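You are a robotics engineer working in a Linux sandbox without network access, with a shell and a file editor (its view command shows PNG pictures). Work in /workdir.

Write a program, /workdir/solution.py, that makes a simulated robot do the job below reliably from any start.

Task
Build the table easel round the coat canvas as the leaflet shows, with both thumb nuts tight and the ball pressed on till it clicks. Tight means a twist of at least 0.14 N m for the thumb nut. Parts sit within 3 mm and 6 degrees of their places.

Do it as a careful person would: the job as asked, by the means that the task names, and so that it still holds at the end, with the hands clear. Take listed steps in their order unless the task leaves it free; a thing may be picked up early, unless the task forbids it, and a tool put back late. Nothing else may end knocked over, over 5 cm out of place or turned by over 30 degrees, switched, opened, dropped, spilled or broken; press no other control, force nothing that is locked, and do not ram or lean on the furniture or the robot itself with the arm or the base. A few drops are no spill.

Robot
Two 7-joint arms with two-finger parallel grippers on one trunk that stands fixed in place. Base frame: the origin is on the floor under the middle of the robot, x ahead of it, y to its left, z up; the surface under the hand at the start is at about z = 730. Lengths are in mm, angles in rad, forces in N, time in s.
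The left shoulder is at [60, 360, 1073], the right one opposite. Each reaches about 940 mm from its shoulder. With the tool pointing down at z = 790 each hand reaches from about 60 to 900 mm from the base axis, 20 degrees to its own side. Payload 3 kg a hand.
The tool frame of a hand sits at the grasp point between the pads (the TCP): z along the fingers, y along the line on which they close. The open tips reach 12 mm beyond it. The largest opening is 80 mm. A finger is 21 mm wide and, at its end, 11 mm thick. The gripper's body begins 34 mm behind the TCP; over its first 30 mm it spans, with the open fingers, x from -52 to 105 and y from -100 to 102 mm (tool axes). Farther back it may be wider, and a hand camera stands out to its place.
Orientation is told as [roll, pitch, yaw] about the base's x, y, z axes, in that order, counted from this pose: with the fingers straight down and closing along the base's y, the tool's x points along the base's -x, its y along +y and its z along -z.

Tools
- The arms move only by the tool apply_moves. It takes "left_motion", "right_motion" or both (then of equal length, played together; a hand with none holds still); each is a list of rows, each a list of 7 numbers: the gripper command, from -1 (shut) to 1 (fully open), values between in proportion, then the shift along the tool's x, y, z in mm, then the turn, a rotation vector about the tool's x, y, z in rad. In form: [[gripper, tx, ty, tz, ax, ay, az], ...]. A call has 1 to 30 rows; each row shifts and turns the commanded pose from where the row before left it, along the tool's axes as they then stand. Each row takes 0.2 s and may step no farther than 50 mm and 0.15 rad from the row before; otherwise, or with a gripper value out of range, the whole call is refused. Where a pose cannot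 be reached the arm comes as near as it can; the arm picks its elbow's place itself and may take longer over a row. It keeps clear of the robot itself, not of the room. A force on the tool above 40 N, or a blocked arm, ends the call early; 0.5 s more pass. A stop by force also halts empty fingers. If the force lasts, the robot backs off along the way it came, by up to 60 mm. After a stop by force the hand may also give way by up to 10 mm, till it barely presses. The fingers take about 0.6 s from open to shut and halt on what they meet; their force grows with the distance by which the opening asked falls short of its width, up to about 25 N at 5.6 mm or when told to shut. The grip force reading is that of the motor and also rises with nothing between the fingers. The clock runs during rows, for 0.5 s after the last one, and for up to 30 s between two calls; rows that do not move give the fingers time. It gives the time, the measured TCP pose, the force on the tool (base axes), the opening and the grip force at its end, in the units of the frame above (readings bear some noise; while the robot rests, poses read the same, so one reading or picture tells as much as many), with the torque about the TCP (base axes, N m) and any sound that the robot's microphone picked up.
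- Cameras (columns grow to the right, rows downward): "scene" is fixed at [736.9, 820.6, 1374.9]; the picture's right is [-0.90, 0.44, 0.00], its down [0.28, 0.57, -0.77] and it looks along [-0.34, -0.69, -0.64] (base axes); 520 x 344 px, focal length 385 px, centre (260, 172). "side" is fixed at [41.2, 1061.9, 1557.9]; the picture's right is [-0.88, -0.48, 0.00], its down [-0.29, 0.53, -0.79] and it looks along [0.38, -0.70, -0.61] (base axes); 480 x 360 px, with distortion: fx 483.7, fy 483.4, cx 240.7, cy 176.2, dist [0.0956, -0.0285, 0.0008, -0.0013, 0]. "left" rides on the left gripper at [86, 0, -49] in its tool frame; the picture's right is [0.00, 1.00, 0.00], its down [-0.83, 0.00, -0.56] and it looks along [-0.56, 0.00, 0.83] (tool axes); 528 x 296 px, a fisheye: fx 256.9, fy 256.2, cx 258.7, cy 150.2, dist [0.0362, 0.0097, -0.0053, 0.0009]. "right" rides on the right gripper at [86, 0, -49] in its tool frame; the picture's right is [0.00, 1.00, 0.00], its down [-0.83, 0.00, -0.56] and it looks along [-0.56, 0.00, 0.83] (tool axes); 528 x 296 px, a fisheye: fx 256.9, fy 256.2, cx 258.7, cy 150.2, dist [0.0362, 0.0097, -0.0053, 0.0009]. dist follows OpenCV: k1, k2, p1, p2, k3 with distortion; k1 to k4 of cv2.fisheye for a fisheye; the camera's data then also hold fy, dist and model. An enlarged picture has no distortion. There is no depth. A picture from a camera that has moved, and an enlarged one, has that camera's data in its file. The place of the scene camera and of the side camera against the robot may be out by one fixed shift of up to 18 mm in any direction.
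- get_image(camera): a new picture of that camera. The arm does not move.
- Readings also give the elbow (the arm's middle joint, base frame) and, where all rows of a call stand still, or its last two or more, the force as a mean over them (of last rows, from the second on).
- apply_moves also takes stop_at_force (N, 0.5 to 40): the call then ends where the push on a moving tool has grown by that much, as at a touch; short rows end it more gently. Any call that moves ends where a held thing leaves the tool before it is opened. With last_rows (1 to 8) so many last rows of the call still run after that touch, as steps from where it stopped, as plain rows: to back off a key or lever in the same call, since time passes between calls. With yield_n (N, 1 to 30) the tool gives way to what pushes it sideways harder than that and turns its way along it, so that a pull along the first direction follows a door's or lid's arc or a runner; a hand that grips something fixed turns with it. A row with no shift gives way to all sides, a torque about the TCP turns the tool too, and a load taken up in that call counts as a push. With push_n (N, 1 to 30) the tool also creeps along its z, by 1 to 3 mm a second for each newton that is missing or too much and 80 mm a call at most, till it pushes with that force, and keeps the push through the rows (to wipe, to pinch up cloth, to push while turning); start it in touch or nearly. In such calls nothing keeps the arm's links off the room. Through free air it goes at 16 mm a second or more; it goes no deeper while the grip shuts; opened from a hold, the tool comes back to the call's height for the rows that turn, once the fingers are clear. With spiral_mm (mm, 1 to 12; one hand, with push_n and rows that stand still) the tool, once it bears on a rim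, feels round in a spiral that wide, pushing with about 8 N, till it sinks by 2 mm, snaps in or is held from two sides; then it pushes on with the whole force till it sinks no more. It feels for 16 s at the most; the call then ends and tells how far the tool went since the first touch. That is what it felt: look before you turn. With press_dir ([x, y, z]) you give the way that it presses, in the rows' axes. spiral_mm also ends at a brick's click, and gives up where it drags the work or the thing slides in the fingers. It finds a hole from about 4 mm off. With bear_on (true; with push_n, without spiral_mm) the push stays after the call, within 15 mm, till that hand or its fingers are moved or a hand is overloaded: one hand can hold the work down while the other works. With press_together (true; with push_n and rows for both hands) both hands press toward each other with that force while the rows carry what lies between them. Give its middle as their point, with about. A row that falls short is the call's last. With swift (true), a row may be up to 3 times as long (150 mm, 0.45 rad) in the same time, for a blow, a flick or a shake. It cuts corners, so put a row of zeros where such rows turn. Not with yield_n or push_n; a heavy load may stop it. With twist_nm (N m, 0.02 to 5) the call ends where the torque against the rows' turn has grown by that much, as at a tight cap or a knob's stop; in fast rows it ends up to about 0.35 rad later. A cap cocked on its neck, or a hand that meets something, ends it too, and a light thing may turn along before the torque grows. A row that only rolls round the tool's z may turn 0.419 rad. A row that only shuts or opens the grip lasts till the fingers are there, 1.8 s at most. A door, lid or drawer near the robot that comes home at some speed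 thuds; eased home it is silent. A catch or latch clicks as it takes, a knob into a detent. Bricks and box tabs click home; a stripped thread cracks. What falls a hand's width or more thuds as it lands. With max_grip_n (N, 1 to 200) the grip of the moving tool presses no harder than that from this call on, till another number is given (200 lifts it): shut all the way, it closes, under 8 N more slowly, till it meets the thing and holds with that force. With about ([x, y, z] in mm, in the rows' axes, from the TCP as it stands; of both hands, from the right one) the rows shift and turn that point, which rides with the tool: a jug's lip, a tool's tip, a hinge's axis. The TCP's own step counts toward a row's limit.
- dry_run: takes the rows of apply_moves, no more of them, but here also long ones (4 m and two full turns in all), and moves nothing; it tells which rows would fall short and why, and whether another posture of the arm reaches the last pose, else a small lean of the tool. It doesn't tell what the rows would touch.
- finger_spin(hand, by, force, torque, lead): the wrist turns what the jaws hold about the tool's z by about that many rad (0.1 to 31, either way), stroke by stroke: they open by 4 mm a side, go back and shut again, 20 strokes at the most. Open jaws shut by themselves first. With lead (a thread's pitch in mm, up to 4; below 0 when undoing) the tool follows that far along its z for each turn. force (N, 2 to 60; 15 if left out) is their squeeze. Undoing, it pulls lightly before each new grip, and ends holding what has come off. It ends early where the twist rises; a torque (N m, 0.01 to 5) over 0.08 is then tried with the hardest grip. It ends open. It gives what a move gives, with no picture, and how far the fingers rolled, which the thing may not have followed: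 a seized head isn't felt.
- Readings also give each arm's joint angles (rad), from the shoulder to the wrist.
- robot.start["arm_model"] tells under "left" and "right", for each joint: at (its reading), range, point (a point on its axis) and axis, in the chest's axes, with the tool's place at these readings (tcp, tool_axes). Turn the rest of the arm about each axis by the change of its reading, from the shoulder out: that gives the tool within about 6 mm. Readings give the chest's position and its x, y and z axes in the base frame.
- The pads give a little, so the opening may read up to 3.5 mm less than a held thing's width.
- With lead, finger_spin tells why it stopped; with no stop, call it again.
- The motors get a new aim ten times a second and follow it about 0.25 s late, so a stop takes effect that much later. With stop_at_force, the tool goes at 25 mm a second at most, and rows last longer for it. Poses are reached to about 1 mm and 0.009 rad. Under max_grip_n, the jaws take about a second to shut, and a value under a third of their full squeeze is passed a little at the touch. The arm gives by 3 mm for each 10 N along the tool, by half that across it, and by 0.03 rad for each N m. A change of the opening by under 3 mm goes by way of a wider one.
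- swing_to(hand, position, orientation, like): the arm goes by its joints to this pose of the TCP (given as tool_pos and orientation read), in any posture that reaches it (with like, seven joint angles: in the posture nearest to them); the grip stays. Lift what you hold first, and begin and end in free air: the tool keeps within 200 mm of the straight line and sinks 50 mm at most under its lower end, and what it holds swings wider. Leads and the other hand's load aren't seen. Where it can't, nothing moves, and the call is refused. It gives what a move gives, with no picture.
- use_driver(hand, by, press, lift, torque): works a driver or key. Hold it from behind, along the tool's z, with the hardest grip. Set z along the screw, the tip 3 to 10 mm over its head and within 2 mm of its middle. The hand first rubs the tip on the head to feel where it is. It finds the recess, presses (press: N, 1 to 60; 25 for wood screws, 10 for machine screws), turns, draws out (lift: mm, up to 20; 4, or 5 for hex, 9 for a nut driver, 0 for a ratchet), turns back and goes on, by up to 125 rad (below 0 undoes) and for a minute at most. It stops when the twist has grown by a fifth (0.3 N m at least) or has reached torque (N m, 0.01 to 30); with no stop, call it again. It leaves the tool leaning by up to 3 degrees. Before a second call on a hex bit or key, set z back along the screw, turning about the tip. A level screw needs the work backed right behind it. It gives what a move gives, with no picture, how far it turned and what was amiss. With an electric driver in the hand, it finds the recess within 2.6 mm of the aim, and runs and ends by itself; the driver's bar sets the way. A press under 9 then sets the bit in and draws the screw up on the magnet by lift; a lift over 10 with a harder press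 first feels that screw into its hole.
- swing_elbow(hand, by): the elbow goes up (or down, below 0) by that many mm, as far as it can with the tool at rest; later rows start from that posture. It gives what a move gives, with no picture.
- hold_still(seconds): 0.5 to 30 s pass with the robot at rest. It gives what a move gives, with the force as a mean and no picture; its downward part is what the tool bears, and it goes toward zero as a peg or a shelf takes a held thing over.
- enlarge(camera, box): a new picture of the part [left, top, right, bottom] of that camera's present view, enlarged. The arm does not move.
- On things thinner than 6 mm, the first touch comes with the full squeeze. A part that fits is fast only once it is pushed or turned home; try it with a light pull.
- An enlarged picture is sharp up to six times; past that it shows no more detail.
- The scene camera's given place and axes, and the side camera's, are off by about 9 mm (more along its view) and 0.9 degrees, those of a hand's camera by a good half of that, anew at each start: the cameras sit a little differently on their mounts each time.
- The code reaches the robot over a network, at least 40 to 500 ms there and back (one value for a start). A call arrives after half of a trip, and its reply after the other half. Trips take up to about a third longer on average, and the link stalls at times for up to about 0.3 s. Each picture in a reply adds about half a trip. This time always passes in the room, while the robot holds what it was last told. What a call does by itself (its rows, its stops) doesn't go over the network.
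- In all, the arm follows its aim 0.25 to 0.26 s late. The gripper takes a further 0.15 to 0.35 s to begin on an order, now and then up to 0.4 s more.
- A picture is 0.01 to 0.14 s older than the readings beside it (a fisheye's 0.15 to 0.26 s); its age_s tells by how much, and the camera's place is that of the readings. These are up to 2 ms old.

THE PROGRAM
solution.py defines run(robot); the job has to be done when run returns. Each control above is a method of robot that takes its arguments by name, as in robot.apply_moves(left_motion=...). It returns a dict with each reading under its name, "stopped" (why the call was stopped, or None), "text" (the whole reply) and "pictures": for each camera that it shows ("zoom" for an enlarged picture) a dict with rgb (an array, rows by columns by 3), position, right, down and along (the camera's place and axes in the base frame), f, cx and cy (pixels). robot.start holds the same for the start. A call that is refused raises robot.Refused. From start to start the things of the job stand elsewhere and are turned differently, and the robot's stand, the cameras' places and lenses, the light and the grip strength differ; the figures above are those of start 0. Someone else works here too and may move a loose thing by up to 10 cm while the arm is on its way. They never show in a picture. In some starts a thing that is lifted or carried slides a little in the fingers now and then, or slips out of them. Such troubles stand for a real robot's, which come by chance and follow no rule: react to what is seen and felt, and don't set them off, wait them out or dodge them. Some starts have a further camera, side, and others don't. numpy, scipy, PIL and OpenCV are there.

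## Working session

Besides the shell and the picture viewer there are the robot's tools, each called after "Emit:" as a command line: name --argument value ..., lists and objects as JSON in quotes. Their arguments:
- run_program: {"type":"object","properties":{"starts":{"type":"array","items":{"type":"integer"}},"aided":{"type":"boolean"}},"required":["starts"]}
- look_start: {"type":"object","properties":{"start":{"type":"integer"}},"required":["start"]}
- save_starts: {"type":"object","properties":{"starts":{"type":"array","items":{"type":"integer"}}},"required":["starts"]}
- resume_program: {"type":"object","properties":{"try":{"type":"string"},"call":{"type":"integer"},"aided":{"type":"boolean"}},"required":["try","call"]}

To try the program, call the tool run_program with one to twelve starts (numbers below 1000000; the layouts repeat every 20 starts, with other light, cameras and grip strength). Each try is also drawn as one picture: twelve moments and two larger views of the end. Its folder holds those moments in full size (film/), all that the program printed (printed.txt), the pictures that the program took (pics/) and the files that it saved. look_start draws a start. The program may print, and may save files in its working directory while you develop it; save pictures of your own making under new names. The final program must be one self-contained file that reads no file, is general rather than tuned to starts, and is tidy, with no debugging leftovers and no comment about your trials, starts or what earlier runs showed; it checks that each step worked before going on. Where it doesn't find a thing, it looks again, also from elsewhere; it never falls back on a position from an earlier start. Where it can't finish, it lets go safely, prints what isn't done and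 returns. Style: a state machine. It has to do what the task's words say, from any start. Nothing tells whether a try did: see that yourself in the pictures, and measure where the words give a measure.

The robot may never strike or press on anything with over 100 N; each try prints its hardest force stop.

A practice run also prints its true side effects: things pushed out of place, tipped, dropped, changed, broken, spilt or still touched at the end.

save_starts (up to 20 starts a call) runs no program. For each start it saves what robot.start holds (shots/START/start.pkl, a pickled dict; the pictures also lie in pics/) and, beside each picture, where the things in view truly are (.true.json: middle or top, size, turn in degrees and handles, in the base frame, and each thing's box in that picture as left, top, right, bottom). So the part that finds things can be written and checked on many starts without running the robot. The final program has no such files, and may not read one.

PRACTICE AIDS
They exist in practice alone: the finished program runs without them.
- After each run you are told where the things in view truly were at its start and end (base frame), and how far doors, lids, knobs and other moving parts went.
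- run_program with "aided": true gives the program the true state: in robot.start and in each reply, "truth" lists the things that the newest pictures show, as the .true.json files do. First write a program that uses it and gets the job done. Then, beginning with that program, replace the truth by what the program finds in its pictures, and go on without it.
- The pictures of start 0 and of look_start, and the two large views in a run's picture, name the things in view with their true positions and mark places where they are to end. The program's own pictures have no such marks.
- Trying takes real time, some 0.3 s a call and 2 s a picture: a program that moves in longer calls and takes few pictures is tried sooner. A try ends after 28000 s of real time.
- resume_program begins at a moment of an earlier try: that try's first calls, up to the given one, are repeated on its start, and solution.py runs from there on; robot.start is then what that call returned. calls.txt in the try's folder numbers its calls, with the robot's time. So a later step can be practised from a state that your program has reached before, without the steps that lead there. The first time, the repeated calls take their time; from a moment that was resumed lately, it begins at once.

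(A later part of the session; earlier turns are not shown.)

```bash
cd /workdir && sed -n 1900,2420p solution.py
```

```text
        world.add('canvas', canvas)
        return True

    def views_from(self, arm, stations, things, size):
        """Pictures of some things, from as near as the hand gets to each azimuth, elevation and distance."""
        points, views = np.vstack([outline_points(thing) for thing in things]), []
        self.take_turn(arm)
        for azimuth, elevation, distance in stations:
            wish = direction(azimuth, elevation)
            if go_and_see(self.world, arm, points, distance,
                          lambda directions: 3 * np.linalg.norm(directions - wish, axis=1), things):
                views.append(arm.picture((points.min(0) + points.max(0)) / 2, size))
        return views

    def survey(self):
        """Find everything, and calibrate the cameras on it."""
        world = self.world
        for arm in self.rig.arms:
            arm.camera = Camera()
        first, views = self.first_look(), []
        for _ in range(3):
            views += self.sweep()
            self.line_up_cameras(views)
            calibrate([world.mat], views, (16, 12, 10, 8, 6, 4, 3, 2))
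            for view in first:
                view.correct()
            found = self.find_prints(views + first) and find_parts(
                world, ['box'], views + first, world.screens(), *self.table_area())
            if found:
                break
        else:
            raise Trouble('the box or the canvas is not in sight')
        self.box = world.add('box', level(found[0][1]))
        for arm in self.rig.arms[::-1]:
            views += self.views_from(arm, ROUND_THE_BOX, [self.box], 290)
        calibrate([world.mat, self.box], views, (10, 8, 6, 5, 4, 3, 3, 2, 2, 1.5))
        shares = [agreement(self.box.shape, self.box.pose, own, within=0.7)[0] for own in self.by_camera(views)]
        if min(shares) < 0.75 - 0.04 * self.sweeps:
            raise Trouble('the two cameras do not agree about the box')
        self.find_prints(views)
        self.add_found(views, *self.table_area())
        sturdy = [part for part in world.loose() if MATERIAL.get(part.kind) == 'beech']
        calibrate([world.mat, self.box, *sturdy], views, (3, 2, 2, 1.5, 1, 1))
        self.search_blind_spots(views)

    def missing(self):
        return list((Counter(LOOSE) - Counter(thing.kind for thing in self.world.things)).elements())

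    def add_found(self, views, middle, half):
        """Add the missing parts that the views show in a rectangle; those found make the rest easier to tell."""
        found = True
        while found and self.missing():
            found = find_parts(self.world, self.missing(), views, self.world.screens(), middle, half)
            for kind, pose in found:
                self.world.add(kind, pose)

    def deck_level(self):
        return World(self.world.things, self.world.mat, self.box)

    def search_deck(self):
        """Look on top of the box for missing parts that may have dropped there."""
        kinds = [kind for kind in self.missing() if MATERIAL[kind] != MATERIAL['box']]
        if kinds:
            spots = apply(self.box.pose, list(itertools.product((-70, -35, 0, 62), (-80, -25, 25, 80), [DECK + 8])))
            deck, views = self.deck_level(), self.look_round(spots, 280, 250)
            for kind, pose in find_parts(deck, kinds, views, deck.screens(), spots.mean(0), (90, 95)):
                self.world.add(kind, pose)

    def search_blind_spots(self, views):
        """While parts are missing, look at the places that the views show worst."""
        world, (middle, half) = self.world, self.table_area()
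        spots = middle + [(x, y, 0) for x in range(-half[0], half[0], 20) for y in range(-half[1], half[1], 20)]
        reach = np.min([np.linalg.norm(spots - arm.chain.points[1], axis=1) for arm in self.rig.arms], 0)
        spots = spots[world.on_table(spots) & (reach < 900)] + 6 * Z
        spots = spots[~screened(middle + 1e5 * Z, spots, self.world.screens())]
        shown = np.linalg.norm(spots - self.box.centre, axis=1) / 400
        for _ in range(4):
            if not self.missing():
                return
            for view in views:
                seen = view.contains(view.project(spots), 10) & ~view.hidden(spots, self.world.screens())
                shown += seen * unit(view.eye - spots)[:, 2] ** 2
            patch = np.linalg.norm(spots - spots[shown.argmin()], axis=1) < 80
            shown[patch] += 1.5
            views = self.look_round(spots[patch], 300, 260)
            self.add_found(views, spots[patch].mean(0), (130, 130))

    def look_round(self, points, size, distance, but=()):
        """Two pictures of some points, from well separated directions if the hand gets there."""
        views, middle = [], points.mean(0)
        arm = self.take_turn(self.nearer_arm(middle))

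        def dislike(directions):
            cost = 0.4 * np.abs(directions[:, 2] - (0.9 if views else 0.62))
            return cost + sum(5 * np.maximum(directions @ unit(view.eye - middle) - 0.62, 0) for view in views)

        for _ in range(2):
            if go_and_see(self.world, arm, points, distance, dislike, but, elevations=(84, 68, 54, 41)):
                views.append(arm.picture(middle, size))
        return views

    def inspect(self, part):
        """Look closely at a loose part and renew its pose; gives the views, or None if it is gone."""
        radius = part.shape.radius
        views = self.look_round(outline_points(part), 2 * radius + 50, max(170, 2.6 * radius), [part])
        world = self.deck_level() if self.world.on_deck(part) else self.world
        others = world.screens(part)
        if part.kind == 'canvas':
            share, pose = find_print('canvas', views, self.world.stood(part.pose), (6, 6, 3), others)
            found = [('canvas', pose)] * bool(share > 0.6)
        else:
            kinds = ['peg', 'nut'] if MATERIAL[part.kind] == 'brass' else [part.kind]
            found = [(kind, lay_flat(world, kind, pose, views, others)) for kind, pose in
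                     find_parts(world, kinds, views, others, part.centre, (radius + 30,) * 2, part)]
        if not found:
            return None
        before = part.centre
        part.kind, part.pose = found[0]
        for near in self.world.loose():
            if 0 < np.linalg.norm(near.centre - part.centre) < radius + near.shape.radius + 30:
                near.pose = fit(near.shape, near.pose, views, (3, 2, 1.5, 1), (1.5, 1.5, 0.3, 0.003, 0.003, 0.02),
                                self.world.screens(near))
        return views if np.linalg.norm(part.centre - before) < 15 else self.inspect(part)

    def take_stock(self):
        """Forget where the loose parts were, and find them all anew."""
        views = self.sweep()
        self.world.things = [thing for thing in self.world.things if thing.built_in or thing.kind == 'canvas']
        self.add_found(views, *self.table_area())
        self.search_deck()
        self.search_blind_spots(views)

    def look_for(self, part):
        """Forget where a part was, and search round that place."""
        if part.kind == 'canvas':
            return self.look_for_canvas(part)
        self.world.things.remove(part)
        middle = np.r_[part.centre[:2], self.world.floor(part.centre)]
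        patch = middle + [(x, y, 10) for x in range(-90, 91, 45) for y in range(-90, 91, 45)]
        self.add_found(self.look_round(patch, 420, 330), middle, (190, 190))
        if np.linalg.norm(middle - self.box.centre) < 170:
            self.search_deck()

    def look_for_canvas(self, canvas):
        """Search from the front for the canvas standing upright, round its last place and round its stand."""
        for place in (self.world.stood(canvas.pose), self.world.mat.pose @ CANVAS_STAND):
            canvas.pose = place
            views = self.views_from(self.nearer_arm(canvas.centre), ((-35, 35, 380), (35, 35, 380)), [canvas], 430)
            pose = find_canvas(views, place, 0.6, self.world.screens(canvas))
            if pose is not None:
                canvas.pose = self.world.stood(pose)
                return

    def find_box(self):
        """The box's pose, searched for round its last place."""
        middle = self.box.pose[:3, 3]
        patch = middle + [(x, y, 30) for x in (-130, 0, 130) for y in (-130, 0, 130)]
        views = self.look_round(patch, 560, 420, self.world.standing())
        others = [(part.shape, part.pose) for part in self.world.loose()]
        for _, pose in find_parts(self.world, ['box'], views, others, middle, (220, 220), self.box):
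            return level(shifted(pose, (middle[2] - pose[2, 3]) * Z))
        raise Trouble('the box is not in sight')

    def find(self, kind, near):
        """A loose part of a kind, freshly seen, with the views of it."""
        swept = False
        for _ in range(6):
            parts = [part for part in self.world.loose() if part.kind == kind]
            if parts:
                part = min(parts, key=lambda part: np.linalg.norm(part.centre - near))
                views = self.inspect(part)
                if not views:
                    self.look_for(part)
                elif part.kind == kind:
                    return part, views
            elif not swept:
                swept = True
                self.take_stock()
        raise Trouble(f'no {kind} is in sight')


# ---------------------------------------------------------------------------
# Choosing how to hold a part
# ---------------------------------------------------------------------------

# pose: the tool's, in the part's axes; slack: by how much the width may shrink as the part turns between the pads;
# margin: the least room that the hand is to have, which may be less once the grip has been taken.
Grip = namedtuple('Grip', 'pose width cost slack margin', defaults=[0, 1.2])

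# The line on which the fingers may close, the part's width there, and points between the pads.
GRIP_SITES = {
    'upright': [(axis, 14, [(0, 0, z) for z in (85, 110, 50)]) for axis in (X, Y)],
    'mast': [(axis, width, [(0, 0, z) for z in (52, 72, 25)]) for axis, width in ((X, 10), (Y, 18))],
    'ledge': [(X, 51, [(-12.5, y, 9) for y in (12.5, -12.5, 45, -45)]),
              (Z, 16.7, [(-22, y, 8.3) for y in (25, -25)]), (Z, 12, [(2, y, 6) for y in (25, -25)])],
    'rail': [(X, 26, [(0, y, 9) for y in (0, 35, -35)]), (Z, 18, [(0, y, 9) for y in (25, -25)])],
    'clamp': [(Y, 44, [(-13, 0, 8)]), (X, 48, [(-13, 0, 8)]), (Z, 16, [(-19, y, 8) for y in (10, -10)])],
    'canvas': [(X, 16, [(0, y, 138) for y in (25, -25, 34, -34)])],
    'drawer': [(Y, 56, [(x, 0, 12) for x in (40, 60, 95)]), (Z, 22, [(40, y, 11) for y in (26, -26)])],
    'peg': [(Y, 12.7, [(0, 0, z) for z in (31, 25, 39)]), (Y, 5.2, [(0, 0, 5)]), (Z, 39, [(0, 0, 19.5)])],
    'nut': [(Y, 23.4, [(0, 0, 9)]), (Z, 14, [(0, 0, 7)])],
    'ball': [(Y, 23.8, [(0, 0, BALL_MIDDLE)])],
    'pot': [(Y, 34.4, [(0, 0, 20)])],
    'brush': [(X, 10, [(0, -7, 0)])]}
# How far askew (degrees) the fingers may close on a lying part, its width that way, and the middle along it.
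PINCH_SITES = {'peg': [(25, 20.6, 28.3), (45, 26, 27), (68, 39, 19.5)]}
# Where the fingertips may push a part home.
PUSH_SITES = {'upright': [(0, 0, 166)], 'peg': [(0, 0, 39)], 'ledge': [(2, 0, 12)], 'mast': [(0, 0, 98)],
              'rail': [(0, y, 18) for y in (20, -20)], 'clamp': [(-8, y, 16) for y in (20, -20)],
              'ball': [(0, 0, 23.7)], 'drawer': [(-14, 0, 11)], 'pot': [(0, y, 30) for y in (16, -16)],
              'canvas': [(-8, y, 60) for y in (20, -20)]}
HOPELESS = 30.0            # the cost of what cannot be done
SHOVE_GAP = 6.0            # how far behind a thing the fingers come down to push it along
STROKE = 60.0              # how far the open hand comes straight up to a part


def symmetries(kind):
    """The turns that leave a part looking and fitting the same."""
    count = 36 if kind == 'brush' else 24 if kind in ROUND else 2 if kind in ('upright', 'mast', 'rail') else 1
    return np.array([turn(2 * np.pi * i / count * ROUND.get(kind, Z)) for i in range(count)])


def stands_clear(kind, pose, opening, outs):
    """Whether the hand at a pose misses a part that is shifted by each of outs, in tool axes."""
    cloud = SHAPES[kind].cloud
    cloud = apply(inv(pose), cloud[::1 + len(cloud) // 1200])
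    return all(box_distance(cloud + out, *hand_boxes(round(opening))).min() > 1.5 for out in outs)


@functools.lru_cache(maxsize=None)
def grips(kind):
    """All ways to hold a part in which the hand touches it with the pads alone."""
    found = []
    for closing, width, points in GRIP_SITES[kind]:
        straight = X if closing is Z else -Z
        flips = (1,) if len(symmetries(kind)) > 1 and closing is not Z else (1, -1)
        tilts = range(-30, 31, 10) if kind in ROUND and closing is Z else range(-180, 180, 10)
        for point, depth, tilt, flip in itertools.product(points, (11, 7.5, 4.7, 3), tilts, flips):
            approach = rot(tilt * DEG * closing) @ straight
            square = approach if kind == 'ball' else rot(round(tilt / 90) * np.pi / 2 * closing) @ straight
            slant = np.linalg.norm(np.cross(approach, square))
            corner = FINGER_TIP * (approach @ square) + FINGER_HALF * slant
            pose = tool_frame(point + (depth - corner) * square, approach, flip * closing)
            if stands_clear(kind, pose, width + 6, (0 * Z, 20 * Z)):
                lever = np.linalg.norm(point - SHAPES[kind].centre) * (3 if kind == 'ledge' else 1)
                found.append(Grip(pose, width, 0.012 * lever + 0.003 * (11 - depth) ** 3 + 0.3 * slant))
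    return found


@functools.lru_cache(maxsize=None)
def pinches(kind):
    """Rough grips, good enough to take a part out of a tight corner and set it aside."""
    found = []
    for (skew, width, middle), side, tilt, depth, flip in itertools.product(
            PINCH_SITES.get(kind, ()), (1, -1), np.arange(-50, 51, 10) * DEG, (4.7, 3), (1, -1)):
        closing = rot(side * skew * DEG * X) @ Y
        corner = FINGER_TIP * np.cos(tilt) + FINGER_HALF * abs(np.sin(tilt))
        pose = tool_frame((depth - corner, 0, middle), rot(tilt * closing) @ X, flip * closing)
        if stands_clear(kind, pose, width + 6, (0 * Z, 20 * Z)):
            found.append(Grip(pose, width, 3 + skew / 40 + 0.003 * (11 - depth) ** 3, width - GRIP_SITES[kind][0][1]))
    return found


def push_direction(kind):
    return X if kind in ('drawer', 'canvas') else -Z


@functools.lru_cache(maxsize=None)
def pokes(kind):
    """Poses in which the shut fingers' tips, or an edge of them, bear on a part to push it home."""
    found, inward = [], push_direction(kind)
    spins = (0,) if kind in ROUND else range(0, 360, 30)
    for point, spin, tilt in itertools.product(PUSH_SITES.get(kind, ()), spins, range(-70, 71, 10)):
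        closing = rot(spin * DEG * inward) @ Y
        pose = tool_frame(point, rot(tilt * DEG * closing) @ inward, closing)
        local = inward @ pose[:3, :3]
        pose = pose @ frame((-FINGER_HALF * np.sign(local[0].round(3)), 0, -FINGER_TIP))
        if stands_clear(kind, pose, 0, (2.5 * local, 12 * local)):
            found.append(Grip(pose, 0.0, 0.5 * abs(local[0])))
    return found


# One arm's use of a grip at a place: the cost so far, the tool's pose there, how wide the fingers
# open, at which pose of the way they let go, the use that this one follows, and the arm's posture.
Option = namedtuple('Option', 'cost arm grip tool opening stop before posture', defaults=[None] * 5)


def fresh_options(arms, choices):
    return [Option(grip.cost, arm, grip) for arm in arms for grip in choices]


def cheapest_first(options):
    return sorted(options, key=lambda option: option.cost)


class Berth:
    """A place where a part is taken or left.

    way lists the part's poses from that place outward, and it may be let go at any of the first
    `stops` of them. spares are the gaps that the open fingers may leave round it, the widest first.
    Where the other hand is to watch, a hand had better come from its own side.
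    """

    def __init__(self, world, rig, part, way, spares, stops=1, watched=False, turning=True):
        self.space = Space(world, rig.arms[0], but=[part], alone=True, around=(way[0][:3, 3], 330 + part.shape.radius))
        self.way, self.spares, self.stops, self.watched = np.array(way), spares, stops, watched
        self.turns = symmetries(part.kind)[:None if turning else 1]
        self.rated = {}

    def room(self, poses, opening):
        """The least clearance of the hand along some poses, told up to 8 mm."""
        free = min(8, self.space.height(poses[0], opening) + 3)
        for pose in poses:
            if free > 0:
                free = min(free, self.space.hand(pose, opening, 8))
        return free

    def rate(self, hold, width, margin=1.2):
        """The cost of cramped room for a hold, how wide to open the fingers, and where."""
        key = hold.tobytes(), width, margin
        if key not in self.rated:
            best, carried, closed = (np.inf, None, None), self.way @ hold, 8
            for stop in reversed(range(self.stops)):
                closed = min(closed, self.room(carried[stop:None if stop == self.stops - 1 else stop + 1], width))
                stroke = [carried[stop] @ frame(-out * Z) for out in (0, 14, 34, STROKE)]
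                for spare in self.spares if closed > margin else ():
                    free = min(closed, self.room(stroke, width + spare))
                    cost = ((8 - free) / 5) ** 2 + 0.05 * (self.spares[0] - spare) + 0.3 * stop
                    if free > margin and cost < best[0]:
                        best = cost, min(width + spare, 80), stop
                    if free == closed:
                        break
            self.rated[key] = best
        return self.rated[key]

    def usable(self, grip):
        """The grip under those turns of the part that keep the hand above the table."""
        holds = self.turns @ grip.pose
        tools = self.way[self.stops - 1] @ holds
        return holds[(tools[:, 2, 2] < 0.3) & (self.space.height(tools, grip.width + self.spares[-1]) > grip.margin)]

    def strains(self, arm, holds):
        """How hard each of some holds is on an arm, and its postures at both ends of the way."""
        tools = self.way[0] @ holds
        near, strains = arm.chain.solve(tools)
        far, able = near.copy(), np.isfinite(strains)
        if able.any():
            far[able], more = arm.chain.solve(self.way[-1] @ holds[able], near[able])
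            back = arm.chain.solve(tools[able] @ frame(-STROKE * Z), near[able])[1]
            strains[able] = np.max([strains[able], more, back], 0)
        strains += 2.5 * self.watched * np.maximum(tools[:, :3, 2] @ arm.outward, 0) ** 2
        strains += 0.004 * np.maximum(-tools[:, :3, 3] @ arm.outward - 80, 0)
        for snag in arm.snags:
            strains += 1.2 * (np.linalg.norm((tools - snag)[:, :3] * (1, 1, 1, 0.01), axis=(1, 2)) < 0.5)
        return strains, near, far

    def extend(self, options, most=None):
        """The options, or the cheapest of them, carried on to this place as far as they can be."""
        usable = ((option, self.usable(option.grip)) for option in cheapest_first(options))
        usable = list(itertools.islice(((option, holds) for option, holds in usable if len(holds)), most))
        found = []
        for arm in dict.fromkeys(option.arm for option, _ in usable):
            own = [(option, holds) for option, holds in usable if option.arm is arm]
            stack, end = np.concatenate([holds for _, holds in own]), 0
            strains, near, far = self.strains(arm, stack)
            for option, holds in own:
                best, limit, end = None, option.cost + 7, end + len(holds)
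                for i in end - len(holds) + np.argsort(strains[end - len(holds):end]):
                    if option.cost + strains[i] > limit - 0.1:
                        break
                    cost, opening, stop = self.rate(stack[i], option.grip.width, option.grip.margin)
                    cost += option.cost + strains[i]
                    if cost < limit:
                        free = min(30, *(self.space.links(q, arm) for q in (near[i], far[i])))
                        cost += ((30 - free) / 13) ** 2 if free > 6 else np.inf
                    if cost < limit:
                        limit = cost
                        best = Option(cost, arm, option.grip, self.way[0] @ stack[i], opening, stop, option, near[i])
                found += [best] if best else []
        return cheapest_first(found)


def table_berth(world, rig, part, pose):
    """The berth of a part that lies about. A round one is turned till the fingers can close on it level."""
    if part.kind in ROUND:
        axis, closing, up = ROUND[part.kind], GRIP_SITES[part.kind][0][0], pose[2, :3]
        pose = pose @ turn(np.arctan2(-up @ closing, up @ np.cross(axis, closing)) * axis)
    return Berth(world, rig, part, [shifted(pose, lift * Z) for lift in (0, 15, 35, 60)], (16, 11, 7))


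def plan_takes(world, rig, part, rough=False):
    """The ways to pick a part up, the cheapest first. A thin bar may be taken askew: it rolls as the fingers shut."""
    options, found = fresh_options(rig.arms, grips(part.kind) + rough * pinches(part.kind)), []
    for skew in (0, 11, 22) if part.kind in ('mast', 'upright') else (0,):
        for sign in {np.sign(skew), -np.sign(skew)} if not found or found[0].cost > 2 else ():
            berth = table_berth(world, rig, part, part.pose @ turn(sign * skew * DEG * Z))
            takes = [take._replace(cost=take.cost + 0.1 * skew) for take in berth.extend(options)]
            found = cheapest_first(found + takes)
    return found


def awkwardness(world, rig, part, rough=False):
    return min([take.cost for take in plan_takes(world, rig, part, rough)] + [HOPELESS])


def shoves(points):
    """Poses of the shut fingers just behind some points, to push them along x over a table at z = 0."""
    found, fingers = [], box_corners(*hand_boxes(0))[:8].reshape(-1, 3)
    rear = points[points[:, 0] < points[:, 0].min() + 10]
    top = rear[:, 2].max()
    for yaw, tilt in itertools.product(np.arange(12) * np.pi / 6, np.arange(-36, 37, 6) * DEG):
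        pose = frame(R=rot(yaw * Z) @ rot(tilt * Y) @ TOOL_DOWN)
        x, y, z = apply(pose, fingers).T
        front, lift = x[z < z.min() + top].max(), np.clip(top - 14, 5.5, 20)
        pose = shifted(pose, (rear[:, 0].min() - SHOVE_GAP - front, -y[z < z.min() + 1].mean(), lift - z.min()))
        if box_distance(apply(inv(pose), points[::1 + len(points) // 2000]), *hand_boxes(0)).min() > 3:
            found.append(Grip(pose, 0.0, abs(np.sin(2 * yaw)) + abs(tilt)))
    return found


def plan_shoves(world, rig, part, movers):
    """Ways to push the part, or the box with all that is on it, till the part can be gripped; the cheapest first.

    Each option is the end of a push, and follows its start.
    """
    thing, space, found = movers[0], Space(world, rig.arms[0], but=movers, alone=True), []
    foot = np.r_[thing.centre[:2], world.floor(thing.centre) + DECK * world.on_deck(thing)]
    least = min(space.load(thing.shape, thing.pose)[0] - 1.2, 3)
    facing, count, lengths = (np.eye(3), 12, (35, 65)) if thing is part else (thing.pose[:3, :3], 4, (32, 46))
    for heading, length in itertools.product(np.arange(count) * 2 * np.pi / count, lengths):
        start = frame(foot, facing @ rot(heading * Z))
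        shifts = np.linspace(0, length, 6)[:, None] * start[:3, 0]
        gone = shifts * (1 - SHOVE_GAP / length)
        if world.on_table(foot + 2 * shifts[-1]) and all(
                space.load(thing.shape, shifted(thing.pose, shift))[0] > least for shift in gone):
            berth = Berth(world, rig, thing, [shifted(start, shift) for shift in shifts], (0,), turning=False)
            options = fresh_options(rig.arms, shoves(apply(inv(start) @ thing.pose, thing.shape.cloud)))
            for first in berth.extend(options)[:1]:
                moved = {each: Thing(each.kind, shifted(each.pose, gone[-1])) for each in movers}
                then = World([moved.get(each, each) for each in world.things if each.built_in], world.mat)
                cost = first.cost + awkwardness(then, rig, moved.get(part, part), rough=True)
                found.append(first._replace(cost=cost, tool=shifted(first.tool, shifts[-1]), before=first))
    return cheapest_first(found)


# ---------------------------------------------------------------------------
# Changing the grip: from hand to hand, or by way of the table
# ---------------------------------------------------------------------------

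PASSING_SPARE = 12.0
# The directions that may point up when a part is put down, each with a cost.
STEADY_RESTS = {**{kind: [(ups[0], 0)] for kind, ups in RESTS.items()}, 'canvas': [(Z, 0)],
                'upright': [(Y, 0), (X, 0)], 'mast': [(X, 0), (Y, 0.2)], 'rail': [(Z, 0), (X, 0.5)],
                'peg': [(X, 0), (Z, 5)], 'nut': [(Z, 0), (-Z, 0.5)]}
SETTLING = ('nut', 'rail', 'peg')                      # these settle if they are let go at a slant


def hands_apart(poses, opening, other_opening):
    """The gap between a hand and another at each of some poses in its axes."""
    (middles, halves), (others, other_halves) = hand_boxes(round(opening)), hand_boxes(round(other_opening))
    theirs = poses[:, :3, :3].transpose(0, 2, 1)
    crossed = unit(np.cross(np.eye(3)[:, None], theirs[:, None]).reshape(-1, 9, 3))
    axes = np.concatenate([np.broadcast_to(np.eye(3), theirs.shape), theirs, crossed], 1).transpose(0, 2, 1)
    centres = (others @ theirs + poses[:, None, :3, 3]) @ axes
    extents = (halves @ np.abs(axes))[:, :, None] + (other_halves @ np.abs(theirs @ axes))[:, None]
    return (np.abs((middles @ axes)[:, :, None] - centres[:, None]) - extents).max(3).min((1, 2))


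def plan_hand_over(kind, holds, leaves):
    """Ways for the other hand to take over a held part, the cheapest first; tool is its pose in the giver's axes."""
    pairs = [(hold, leave) for hold in holds[:60] for leave in [x for x in leaves if x.arm is not hold.arm][:80]]
    if not pairs:
        return []
    turns = symmetries(kind)
    poses = np.concatenate([inv(hold.grip.pose) @ turns @ leave.grip.pose for hold, leave in pairs])
    costs = np.repeat([hold.cost + leave.cost for hold, leave in pairs], len(turns)) + 0.6 * (1 + poses[:, 2, 2])
    widths = np.repeat([(hold.grip.width, leave.grip.width) for hold, leave in pairs], len(turns), 0)
    order, found = np.array([i for i in np.argsort(costs) if poses[i, 2, 2] < 0.2][:20000]), []
    for chunk in np.split(order, range(400, len(order), 400)):
        if not len(chunk) or (len(found) > 8 and costs[chunk[0]] > cheapest_first(found)[0].cost):
            break
        for giving, taking in np.unique(widths[chunk], axis=0):
            these = chunk[(widths[chunk] == (giving, taking)).all(1)]
            free = np.minimum(hands_apart(poses[these], giving, taking) + 1.5, 8)
            these, free = these[free > 2.7], free[free > 2.7]
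            for back in (frame(-out * Z) for out in (0, 15, 40) if len(these)):
                free = np.minimum(free, hands_apart(poses[these] @ back, giving, taking + PASSING_SPARE))
                free = np.minimum(free, hands_apart(inv(back) @ poses[these], giving + PASSING_SPARE, taking))
            for i, room in zip(these[free > 2.5], free[free > 2.5]):
                hold, leave = pairs[i // len(turns)]
                found.append(Option(costs[i] + ((8 - room) / 5) ** 2, leave.arm, leave.grip, poses[i],
                                    leave.grip.width + PASSING_SPARE, 0, hold))
    return cheapest_first(found)


def meetings(world, giver, passing):
    """Poses for the giving hand, low over the table, that leave both arms at ease; the best first."""
    taker, wrists = giver.rig.other(giver), unit(Z - passing.tool[:3, 2])
    spots = np.array(list(itertools.product((400, 470, 540, 610), range(-240, 241, 120), (930, 1020, 1130))), float)
    spots = spots[world.on_table(spots - 30 * X)]
    space = Space(world, giver, alone=True)
    room = space.tree.query(spots, distance_upper_bound=170)[0]
    spots = spots[np.argsort(np.abs(spots - (470, 0, 930)) @ (1, 0.6, 1) + 8 * (170 - np.minimum(room, 170)))[:8]]
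    turns = [rot(yaw * Z) @ rot(roll * DEG * Y) @ swing(wrists, -giver.outward)
             for yaw in (0, -0.5, 0.5) for roll in range(0, 360, 15)]
    poses = np.array([frame(spot, R) for spot in spots for R in turns])
    (mine, strains), (theirs, more) = giver.chain.solve(poses), taker.chain.solve(poses @ passing.tool)
    costs = strains + more + 0.003 * (poses[:, 2, 3] - 930)
    for i in np.argsort(costs)[:60]:
        hands = [(poses[i], giver, mine[i]), (poses[i] @ passing.tool, taker, theirs[i])]
        if costs[i] < 6 and all(min(space.links(q, arm), space.height(pose, 80), space.hand(pose, 80),
                                    space.hand(pose @ frame(-STROKE * Z), 80)) > 25 for pose, arm, q in hands):
            yield poses[i]


def free_spots(world, arms, part):
    """Up to three places on the table with room round them, well within some arms' reach and not before the box."""
    radius, box = part.shape.radius, next(thing for thing in world.things if thing.kind == 'box')
    xs, ys = (np.arange(low + 70 + radius, high - 70 - radius, 20) for low, high in TABLE.T)
    spots = apply(world.mat.pose, list(itertools.product(xs, ys, [0])))
    spots[:, 2] = world.floor(spots)
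```

```bash
cd /workdir && sed -n 2420,2900p solution.py
```

```text
    spots[:, 2] = world.floor(spots)
    cloud = Space(world, arms[0], but=[part], alone=True).cloud
    low, tall = (cKDTree(points[:, :2]).query(spots[:, :2])[0]
                 for points in (cloud, cloud[cloud[:, 2] > world.mat.pose[2, 3] + 30]))
    reach = np.max([np.linalg.norm((spots - arm.chain.points[1])[:, :2], axis=1) for arm in arms], 0)
    merit = (np.minimum(low - radius, 120 if part.kind == 'canvas' else 45) + 0.35 * np.minimum(tall, 190)
             + (spots[:, 2] - TABLE_HEIGHT) - 0.25 * np.maximum(np.abs(reach - 520) - 70, 0)
             - 0.04 * np.abs(spots[:, 1]) - 30 * (np.abs(spots[:, 1] - box.centre[1]) < 100 + radius))
    merit[low < radius + 4] = -np.inf
    for _ in range(3):
        if np.isfinite(merit.max()):
            yield spots[merit.argmax()]
            merit[np.linalg.norm(spots - spots[merit.argmax()], axis=1) < 130] = -np.inf


def resting(kind, up, yaw, spot, slant=0.0):
    """The pose of a part that lies on a spot with one of its directions up, or is held just over it at a slant."""
    shape = SHAPES[kind]
    pose = frame(R=rot(yaw * Z) @ swing(up, Z) @ rot(slant * Y)) @ frame(-shape.centre)
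    return shifted(pose, spot + (3 * bool(slant) - apply(pose, shape.vertices)[:, 2].min()) * Z)


def plan_stopover(world, rig, part, holds, leaves):
    """Ways to put a held part down where it can be taken anew, the cheapest first."""
    found, kind = [], part.kind
    spots = list(free_spots(world, [holds[0].arm, (leaves[0] if leaves[0].tool is not None else holds[0]).arm], part))

    @functools.lru_cache(maxsize=None)
    def onward(spot, up, yaw):
        berth = table_berth(world, rig, part, resting(kind, up, yaw, spot))
        return min([option.cost for option in berth.extend(leaves, 10)], default=7)

    for slant in (0, 0.42, -0.42) if kind in SETTLING else (0,):
        for spot, (up, cost) in itertools.product(spots, STEADY_RESTS[kind]):
            alike = kind in ROUND and abs(up @ ROUND[kind]) > 0.99
            yaws = (0, -0.5, 0.5) if kind == 'canvas' else (0,) if alike and not slant else np.arange(8) * np.pi / 4
            cost += 1.5 * bool(slant)
            for yaw in yaws if not found or holds[0].cost + cost + leaves[0].cost < found[0].cost - 0.3 else ():
                for put in table_berth(world, rig, part, resting(kind, up, yaw, spot, slant)).extend(holds, 8)[:1]:
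                    if not found or put.cost + cost + leaves[0].cost < found[0].cost:
                        total = put.cost + cost + onward(tuple(spot), tuple(up), yaw * (not alike))
                        found = cheapest_first([*found, put._replace(cost=total)])
    return found


def plan_drop(world, rig, part, hold):
    """A way to lay a held part down however it then comes to lie, for want of a better one."""
    spots = list(free_spots(world, [hold.arm], part))
    for lift in (0, 5, 10, 15):
        found = []
        for spot, lean, yaw in itertools.product(spots, (0, 0.6, -0.6), np.arange(6) * np.pi / 3):
            pose = resting(part.kind, hold.grip.pose[:3, :3] @ rot(lean * Y) @ -Z, yaw, spot + lift * Z)
            found += [put._replace(cost=put.cost + 0.1 * apply(pose, part.shape.centre)[2])
                      for put in table_berth(world, rig, part, pose).extend([hold])]
        if found:
            return cheapest_first(found)[0]
    raise Trouble(f'there is nowhere to put the {part.kind} down')


Route = namedtuple('Route', 'cost by option')          # by: the means, or None if there is no way


def plan_route(world, rig, part, holds, berth):
    """The best way to go on toward a berth from any of some holds on a part; with no berth, to set it aside."""
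    direct = berth.extend(holds) if berth else []
    routes = [Route(HOPELESS, None, None), *[Route(option.cost, 'direct', option) for option in direct[:1]]]
    if holds and (not direct or direct[0].cost > holds[0].cost + 4.5):
        leaves = fresh_options(rig.arms, grips(part.kind))
        leaves = berth.extend(leaves) if berth else cheapest_first(leaves)
        if leaves:
            routes += [Route(option.cost + 2.5, 'stopover', option)
                       for option in plan_stopover(world, rig, part, holds, leaves)[:1]]
        if leaves and berth:
            routes += [Route(option.cost + 3.5, 'hand_over', option)
                       for option in plan_hand_over(part.kind, holds, leaves)[:8]
                       if next(meetings(world, option.before.arm, option), None) is not None][:1]
    return min(routes, key=lambda route: route.cost)


def hindrance(world, points, movable, cost, plan):
    """The thing near some points whose removal lets plan find a clearly cheaper route, or None."""
    tree = cKDTree(points)
    distances = {thing: tree.query(apply(thing.pose, thing.shape.cloud))[0].min() - thing.centre[2] + points[:, 2].min()
                 for thing in movable}
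    near = sorted((thing for thing in movable if distances[thing] < 130), key=distances.get)[:3]
    for gone in [[thing] for thing in near] + [near] * (len(near) > 1):
        if plan(world.without(*gone)).cost < cost - 3.5:
            return gone[0]
    return None


# ---------------------------------------------------------------------------
# The leaflet's steps, and the easel as it grows
# ---------------------------------------------------------------------------

SOCKET_DEPTH, MAST_DEPTH = 19.4, 13.0
LEDGE_LEVEL = PEG_HOLE + 6.35
RAIL_TOP = SHOULDER + 18
CANVAS_HEAD = 100 * Z      # where the canvas meets the head rail
HOVER = 16.0               # how far from its hole a part waits while it is lined up


def on_easel(x, y, z, R=None):
    """A pose in the box's axes; x, y and z count along the leaning easel, from between the uprights' feet."""
    return SOCKETS @ frame((x, y, z - SOCKET_DEPTH), R)


# place: the part's pose in the box's axes; on: the earlier steps' parts that it fits to;
# way: its offsets from that place, in its own axes, from where it enters outward.
Step = namedtuple('Step', 'name kind place on way')
SIDE_Y = {'right': -POST_Y, 'left': POST_Y}
UPRIGHTS = ['right upright', 'left upright']
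STEPS = [
    *[Step(f'{side} upright', 'upright', on_easel(0, y, 0), ['box'], [SOCKET_DEPTH * Z])
      for side, y in SIDE_Y.items()],
    *[Step(f'{side} peg', 'peg', on_easel(PEG_PIN - 7, y, PEG_HOLE, swing(Z, -X)), [f'{side} upright'], [PEG_PIN * Z])
      for side, y in SIDE_Y.items()],
    Step('ledge', 'ledge', on_easel(0, 0, LEDGE_LEVEL), UPRIGHTS,
         [(SHOULDER - LEDGE_LEVEL) * Z, (STUD_TOP - LEDGE_LEVEL) * Z]),
    Step('head rail', 'rail', on_easel(0, 0, SHOULDER), UPRIGHTS, [(STUD_TOP - SHOULDER) * Z]),
    *[Step(f'{side} thumb nut', 'nut', on_easel(0, y, RAIL_TOP), [f'{side} upright'], [(STUD_TOP - RAIL_TOP) * Z])
      for side, y in SIDE_Y.items()],
    Step('mast', 'mast', on_easel(0, 0, RAIL_TOP - MAST_DEPTH), ['head rail'], [MAST_DEPTH * Z]),
    Step('canvas', 'canvas', on_easel(-22, 0, LEDGE_LEVEL + 12.6), ['ledge'], [4.5 * Z, 10.5 * Z, 10.5 * Z - 8 * X]),
    Step('clamp', 'clamp', on_easel(0, 0, LEDGE_LEVEL + 162), ['mast'], [27 * Z, 37 * Z]),
    Step('ball', 'ball', on_easel(0, 0, RAIL_TOP - MAST_DEPTH + 88), ['mast'], [10 * Z]),
    Step('drawer', 'drawer', frame((-77.5, 0, SLOT_Z[0] + 0.5)), ['box'], [-118.5 * X]),
    Step('pot', 'pot', frame((*RING, DECK + 0.8)), ['box'], [5.7 * Z]),
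    Step('brush', 'brush', frame((CLIP_X, 24.4, DECK + 13)), ['box'], [8 * Z])]
NAMED = {step.name: step for step in STEPS}
PLACES = {'box': np.eye(4), **{step.name: step.place for step in STEPS}}

# seek: the push (N) that tells of a rim; push: the one that takes the part home (harder level pushes
# would slide the box); let_go: how far short of its place the hand may leave it;
# play: how far it may be off its place once it is in, along and about its axes.
Fit = namedtuple('Fit', 'seek push let_go play')
FITS = {'upright': Fit(6, 8, (0,), (0.4, 0.4, 0.3, 0.015, 0.025, 0.025)),
        'peg': Fit(3, 3.5, (0, 4, 8), (0.4, 0.4, 1.5, 0.04, 0.04, 0.1)),
        'ledge': Fit(2.5, 5, (53, 58, 70), (0.5, 0.5, 0.7, 0.02, 0.05, 0.03)),
        'rail': Fit(3, 5, (0,), (0.7, 0.7, 0.4, 0.02, 0.02, 0.04)),
        'nut': Fit(4, 4, (4.5,), (0.3, 0.3, 0.7, 0.02, 0.02, 0.1)),
        'mast': Fit(5, 7, (0,), (0.5, 0.5, 0.4, 0.04, 0.06, 0.04)),
        'canvas': Fit(3, 4, (0,), (1.5, 2.5, 0.5, 0.01, 0.06, 0.02)),
        'clamp': Fit(4, 4, (0,), (0.5, 0.5, 1.5, 0.04, 0.06, 0.05)),
        'ball': Fit(5, 30, (0,), (0.3, 0.3, 0.7, 0.03, 0.03, 0.1)),
        'drawer': Fit(2.5, 3.5, (62, 75), (1.0, 0.7, 0.4, 0.01, 0.01, 0.01)),
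        'pot': Fit(4, 4, (0,), (0.4, 0.4, 0.3, 0.01, 0.01, 0.1)),
        'brush': Fit(3, 3, (0, 2, 4, 6), (0.7, 2.0, 0.7, 0.01, 0.1, 0.02))}


def offsets_in(step):
    """A part's offsets from its place: where the hand may let it go, and on out to where it waits."""
    offsets = [short * unit(step.way[0]) for short in FITS[step.kind].let_go]
    stops = [offsets[-1], *step.way]
    stops.append(stops[-1] + HOVER * unit(stops[-1] - stops[-2]))
    for a, b in zip(stops, stops[1:]):
        offsets += list(np.linspace(a, b, int(np.linalg.norm(b - a) / 18) + 2)[1:])
    return offsets


class Easel:
    """The box and the parts that are built on it, by the names of their steps."""

    def __init__(self, world, box):
        self.world, self.box, self.parts = world, box, {'box': box}
        self.lost = False

    def place_on(self, name, step):
        return self.parts[name].pose @ inv(PLACES[name]) @ step.place

    def place(self, step, offset=(0, 0, 0)):
        """A part's pose at an offset from its place, going by how the parts that carry it really stand."""
        if step.kind == 'canvas':                          # it leans toward the head rail, however the ledge droops
            foot, head = self.place_on('ledge', step), apply(self.place_on('head rail', step), CANVAS_HEAD)
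            return tool_frame(foot[:3, 3], head - foot[:3, 3], foot[:3, 1]) @ frame(offset)
        poses = [self.place_on(name, step) @ frame(offset) for name in step.on]
        if len(poses) == 1:
            return poses[0]
        right, left = (apply(pose, y * Y) for pose, y in zip(poses, SIDE_Y.values()))
        return tool_frame((right + left) / 2, poses[0][:3, 2] + poses[1][:3, 2], left - right)

    def miss(self, step, part, point=np.zeros(3)):
        """How far a point of a part is short of its place along the way in, and its offset across that way."""
        axis = unit(step.way[0])
        offset = apply(inv(self.place(step)) @ part.pose, point) - point
        return offset @ axis, offset - (offset @ axis) * axis

    def shortfall(self, step, part):
        """How far a part is from being home. The canvas is also short of it while it stands too steep."""
        depth, aside = self.miss(step, part, CANVAS_HEAD * (step.kind == 'canvas'))
        return max(depth, -aside[0]) if step.kind == 'canvas' else depth

    def berth(self, world, rig, step, part):
        """Where a step's part is built in."""
        return Berth(world, rig, part, [self.place(step, offset) for offset in offsets_in(step)], (10, 6),
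                     len(FITS[step.kind].let_go), watched=True)

    def shuts_in(self, rig, part):
        """Whether the box or the easel will be in the way of taking a loose part up, by the time of its turn."""
        turn_of_part = max((i for i, step in enumerate(STEPS) if step.kind == part.kind), default=0)
        now, then = (self.world.without(*self.world.loose()) for _ in range(2))
        then.things += [Thing(step.kind, self.box.pose @ step.place) for step in STEPS[:turn_of_part]]
        later = awkwardness(then, rig, part)
        return later > 3 and later > min(awkwardness(now, rig, part) + 2, HOPELESS - 1)

    def ties(self, step, part, slack=0.0):
        """What binds a part to those that carry it, if it may be short of its place by about slack."""
        play = FITS[step.kind].play + np.r_[slack * np.abs(unit(step.way[0])), 0, 0, 0]
        short = self.miss(step, part)[0] * unit(step.way[0]) * (slack > 0)
        joints = [y * Y for y in SIDE_Y.values()] if len(step.on) > 1 else [0 * Y]
        return [Tie(part, self.parts[name], inv(PLACES[name]) @ step.place @ frame(short),
                    certainty(play, part, part.pose @ frame(joint))) for name, joint in zip(step.on, joints)]

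    def move_to(self, pose):
        self.lost, change = False, pose @ inv(self.box.pose)
        for part in self.parts.values():
            part.pose = change @ part.pose

    def follow_box(self, views):
        """The box can slide: move it, with all that is on it, to where the pictures show it."""
        box, others = self.box, self.world.screens(self.box)
        starts = [shifted(box.pose, offset) for offset in (0 * X, 6 * X, -6 * X, 6 * Y, -6 * Y)]
        pose, share = best_fit(box.shape, starts, views, others, (4, 4, 0.05, 1e-4, 1e-4, 0.03), 0.08)
        count = agreement(box.shape, pose, views, others)[1]
        if count > 80 and share > 0.45 and (np.array(gap(pose, box.pose)) > (2.0, 0.015)).any():
            self.move_to(pose)
        if count > 200 and share < 0.35:
            self.lost = True
            raise Trouble('the box is no longer where it was')

    def measure(self, views, more=()):
        """Renew the poses of all that is built, and of the things in further ties, from the same pictures."""
        ties = [Tie(self.box, None, self.box.pose, certainty((1, 1, 0.05, 1e-4, 1e-4, 0.008))), *more]
        tied = [None, *(tie.thing for tie in more)]
        ties += [tie for step in STEPS if self.parts.get(step.name) not in tied
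                 for tie in self.ties(step, self.parts[step.name])]
        adjust(ties, views, (4, 3, 2, 1.5, 1, 0.7), self.world.standing())

    def doubtful(self, views, least):
        """The names of the built parts of whose edges the views bear out less than that share."""
        seen = {name: agreement(part.shape, part.pose, views, self.world.screens(part), 0.7)
                for name, part in self.parts.items() if part is not self.box}
        return [name for name, (share, count) in seen.items() if count >= 40 and share < least]

    def carries_others(self, name):
        return any(name in step.on for step in STEPS if step.name in self.parts)


# ---------------------------------------------------------------------------
# Taking hold, fitting in and letting go
# ---------------------------------------------------------------------------

HOPS = 16                  # how often a part is tried at a hole before it is looked at again
DIP = 3.5                  # a part has found its hole once it is this far in
CANT = 7.0                 # how much higher the second hole of the ledge or the rail is held than the first
GIVE = 0.15                # of the arm, mm for each N across the tool
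NOISE = np.repeat([0.85, 0.035], 3)                    # of a change in the force and the torque
FULL_GRIP = 200.0
TIPS = {'drawer': 118.5 * X}                           # the end that goes in first, if not the origin
SHARP = ('ledge', 'clamp')                             # no chamfer leads these onto their posts


def come_up(arm, tool):
    """Bring the open fingers straight up to a pose round a part."""
    if (arm.feel(tool @ frame(-22 * Z), 5) or arm.feel(tool, 5, pace=2.5)) and gap(arm.pose, tool)[0] > 3.5:
        raise Bump('the fingers met something on their way')


def shut_on(arm, width, force=FULL_GRIP, slack=0.0):
    arm.set_opening(0, max_grip_n=force)
    if abs(arm.opening + 1 - width + slack / 2) > (3.5 if width > 6 else 2.8) + slack / 2:
        raise Trouble(f'the fingers shut to {arm.opening:.0f} mm on a part that is {width:.0f} mm wide')


def grasp(arm, part, tool, grip):
    come_up(arm, tool)
    shut_on(arm, grip.width, slack=grip.slack)
    arm.held, arm.width = part, grip.width - grip.slack
    arm.grasp = grip.pose @ frame(apply(inv(tool), arm.pose[:3, 3]) * (1, 0, 1))


def back_out(world, arm):
    """Draw the hand straight back till it is clear, or as far as the arm reaches."""
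    space = Space(world, arm)
    poses = np.array([arm.aim @ frame(-distance * Z) for distance in (20, 40, STROKE, 80, 100, 120, 140)])
    poses = poses[:max(np.cumprod(arm.chain.solve(poses, arm.q)[1] < 5).sum(), 1)]
    arm.move(next((pose for pose in poses[2:] if space.hand(pose, arm.opening) > 15), poses[:3][-1]))


def release(world, arm, opening):
    arm.held = None
    arm.set_opening(opening)
    back_out(world, arm)


def get_clear(world, arm):
    """Open an idle hand that has shut on something, and take it away from what it is close to."""
    if arm.grip == -1 and arm.opening > 2:
        arm.set_opening(arm.opening + 10)
    space = Space(world, arm)
    if min(space.hand(arm.pose, arm.opening), space.height(arm.pose, arm.opening) - 15) < 12:
        back_out(world, arm)


def push_along(world, option, force):
    """Push a thing over the table with the shut fingers, with that force at most; gives about how far it went."""
    arm, start = option.arm, option.before
    arm.set_opening(0)
    travel(world, arm, start.tool @ frame(-STROKE * Z), start.posture)
    come_up(arm, start.tool)
    arm.feel(option.tool, force, pace=2.5)
    gone = (arm.pose - start.tool)[:3, 3] * (1, 1, 0)
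    arm.move(start.tool, start.tool @ frame(-STROKE * Z))
    arm.set_opening(60)
    return unit(gone) * max(np.linalg.norm(gone) - SHOVE_GAP, 0)


class Insertion:
    """Feeds a held part into its place with a light touch. Each further attempt searches more widely."""

    def __init__(self, arm, easel, step, attempt):
        self.arm, self.easel, self.step, self.part = arm, easel, step, arm.held
        self.axis, self.entry = unit(step.way[0]), np.linalg.norm(step.way[0])
        self.across = swing(Z, self.axis)[:, :2]
        self.spread = 0.3 + 0.1 * min(attempt, 4)
        self.aside = np.zeros(3)                           # from where the pictures put the hole
        self.point = TIPS.get(step.kind, np.zeros(3))      # the point of the part that is being fed
        self.pivot = None                                  # the hole that is on its upright already
        self.sag = np.eye(4)                               # the steady miss of the arm's smallest moves
        self.unloaded = None                               # force and torque just before the hole

    def straight(self, distance):
        return self.easel.place(self.step, distance * self.axis)

    def canted(self, name, distance, other):
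        """The part with one hole over the named upright at a distance, and the second hole at another."""
        hole = PLACES[name][1, 3] * Y
        over = apply(self.easel.place_on(name, self.step), hole + distance * self.axis)
        cant = turn((distance - other) / (2 * hole[1]) * X)
        return frame(over, self.straight(distance)[:3, :3]) @ cant @ frame(-hole)

    def tool(self, pose):
        yaw = 0 if self.pivot is None else self.aside[0] / (self.pivot - self.point)[1]
        return pose @ frame(self.point + self.aside, rot(yaw * Z)) @ frame(-self.point) @ self.arm.grasp

    def miss(self):
        return self.easel.miss(self.step, self.part, self.point)

    def load(self):
        return np.r_[self.arm.force, self.arm.moment]

    def bearing(self):
        """How surely the point that is being fed bears on something, in units of the readings' noise."""
        back, lever = self.straight(0)[:3, :3] @ self.axis, apply(self.part.pose, self.point) - self.arm.pose[:3, 3]
        return unit(np.r_[back, np.cross(lever / 1000, back)] / NOISE) @ ((self.load() - self.unloaded) / NOISE)

    def approach(self, way):
        """Go by the way's outer points to just before the hole."""
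        for pose in way:
            if self.arm.feel(self.tool(pose), 4, pace=2.5) and self.miss()[0] > self.entry + DIP + 2:
                raise Trouble(f'the {self.step.name} met something on its way in')
            self.arm.trim()
        self.unloaded = self.load()

    def dip(self, pose_at, rim):
        """Ease the part just past the level of the rim; tells whether it met nothing, and else lifts it again."""
        arm, above = self.arm, self.tool(pose_at(rim + 1.5))
        arm.ease(above @ inv(self.sag))
        self.sag, self.unloaded = between(self.sag, inv(arm.aim) @ arm.pose, 0.6), self.load()
        arm.ease(self.tool(pose_at(rim - 2)) @ inv(self.sag))
        if self.bearing() < 3.2:
            return True
        arm.ease(above @ inv(self.sag))
        return False

    def find_hole(self, pose_at):
        """Try the part at one spot after another, in a widening spiral, till it goes a little way in."""
        arm, rim, middle = self.arm, self.entry, self.aside
        for hop in range(HOPS):
            self.aside = middle + self.spread * np.sqrt(hop) * self.across @ (np.cos(2.4 * hop), np.sin(2.4 * hop))
            if (hop or self.step.kind in SHARP) and not self.dip(pose_at, rim):
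                continue
            stopped = arm.feel(self.tool(pose_at(self.entry - DIP)), FITS[self.step.kind].seek, 0.5)
            if self.pivot is not None and self.bearing() > 5:
                raise Trouble(f'the {self.step.name} has caught on the second upright')
            if not stopped or self.miss()[0] < self.entry - 1.7:
                return
            rim = self.miss()[0]
            arm.ease(self.tool(pose_at(rim + 1.5)))
        raise Trouble(f'the {self.step.name} does not find its way in')

    def enter(self):
        """Find the way into the hole, or onto one upright and then the other."""
        step, before = self.step, self.entry + DIP
        way = [self.easel.place(step, offset) for offset in step.way[:0:-1]]
        if len(step.on) == 1:
            self.approach([*way, self.straight(before)])
            self.find_hole(self.straight)
            self.aside = 0.7 * self.miss()[1]
            return
        near, far = sorted(step.on, key=lambda name: abs(PLACES[name][1, 3] - self.arm.grasp[1, 3]))
        for name, pose_at in ((near, lambda distance: self.canted(near, distance, distance + CANT)),
                              (far, lambda distance: self.canted(far, distance, self.entry - DIP))):
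            self.point = PLACES[name][1, 3] * Y
            self.approach([*way * (name == near), pose_at(before)])
            self.find_hole(pose_at)
            self.pivot, self.aside = self.point, self.aside / 2
        self.pivot, self.point = None, np.zeros(3)

    def feed(self, goal, pace):
        """Advance till the part is that short of its place; where it binds, it gives way and is tried again."""
        arm, kind = self.arm, self.step.kind
        for _ in range(HOPS // 2):
            stopped, depth = arm.feel(self.tool(self.straight(goal)), FITS[kind].push, pace), self.miss()[0]
            push = self.straight(0)[:3, :3].T @ arm.force
            if not stopped or depth < max(goal, 0) + 1.8:
                return
            self.aside = self.aside + GIVE * self.across @ self.across.T @ push - 0.4 * X * (kind == 'clamp')
            arm.move(self.tool(self.straight(depth + 1.5)), pace=2)
        raise Trouble(f'the {self.step.name} binds on its way in')

    def drive(self, goal):
        """Go on from just inside the hole; slowly at the end."""
        if self.step.kind == 'clamp':                      # draw the loose mast forward, so the lip clears the canvas
            self.easel.parts['mast'].pose = self.easel.place(NAMED['mast']) @ turn(-DEG * Y)
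        for short, pace in ((max(goal, 4), 3 if self.entry > 25 else 1.2), (goal, 0.7)):
            if self.miss()[0] > short + 2.5:
                self.feed(short, pace)

    def press(self):
        """Go on till the part bears with its whole push, wherever that is."""
        self.arm.feel(self.tool(self.straight(-14)), FITS[self.step.kind].push, pace=0.7)


# ---------------------------------------------------------------------------
# Turning a thumb nut
# ---------------------------------------------------------------------------

NUT_WIDTH, NUT_LEAD = 23.4, 1.0
NUT_TWIST = 0.21           # N m; a good margin over what counts as tight
NUT_TOUCH = 0.09           # the twist that tells of the seat
LIGHT_GRIP = 10.0          # the fingers slip at this grip before the box would turn


def plan_stroke(world, rig, nut, seat):
    """The best run of tool poses clockwise round a nut, and the option that it begins with.

    The tool leans as far as the arm's reach calls for, and still turns about the thread.
    """
    berth, best = Berth(world, rig, nut, [seat, seat @ frame(2 * Z)], (9,)), (HOPELESS, None, None)
    turns = symmetries('nut')[::-1]
    for arm, lean in itertools.product(rig.arms, np.arange(-32, 33, 8) * DEG):
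        height = 3 + FINGER_TIP * np.cos(lean) + FINGER_HALF * abs(np.sin(lean))
        holds = turns @ tool_frame(height * Z, rot(lean * Y) @ -Z, Y)
        costs, postures, _ = berth.strains(arm, holds)
        for i in np.flatnonzero(costs < 5):
            costs[i] += berth.rate(holds[i], NUT_WIDTH)[0] + HOPELESS * (berth.space.links(postures[i], arm) < 20)
        for first, count in itertools.product(range(len(turns)), range(4, 14)):
            run = np.arange(first, first + count) % len(turns)
            cost = costs[run].max() + 10 / count + 2 * abs(lean)
            if cost < best[0] and np.abs(np.diff(postures[run], axis=0)).max() < 0.7:
                rises = NUT_LEAD / len(turns) * np.arange(count)[::-1]
                stroke = [seat @ frame(rise * Z) @ hold for rise, hold in zip(rises, holds[run])]
                best = cost, stroke, Option(cost, arm, None, stroke[0], NUT_WIDTH + 9, posture=postures[first])
    if not best[1]:
        raise Trouble('the fingers cannot get at the thumb nut')
    return best[1:]


def turn_once(arm, stroke, pace, grip, twist):
    """Grip a nut, turn it along some poses, and come back open; tells whether a twist ended the turn."""
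    opening = 40 * (arm.grip + 1)
    shut_on(arm, NUT_WIDTH, grip)
    stopped = arm.follow(stroke[1:], pace, twist_nm=twist)
    arm.set_opening(opening)
    arm.move(*stroke[np.argmin([gap(pose, arm.pose)[1] for pose in stroke])::-1], pace=18)
    if stopped and 'twist' not in stopped and 'torque' not in stopped:
        raise Trouble(f'the turn of the thumb nut was stopped: {stopped}')
    return bool(stopped)
```

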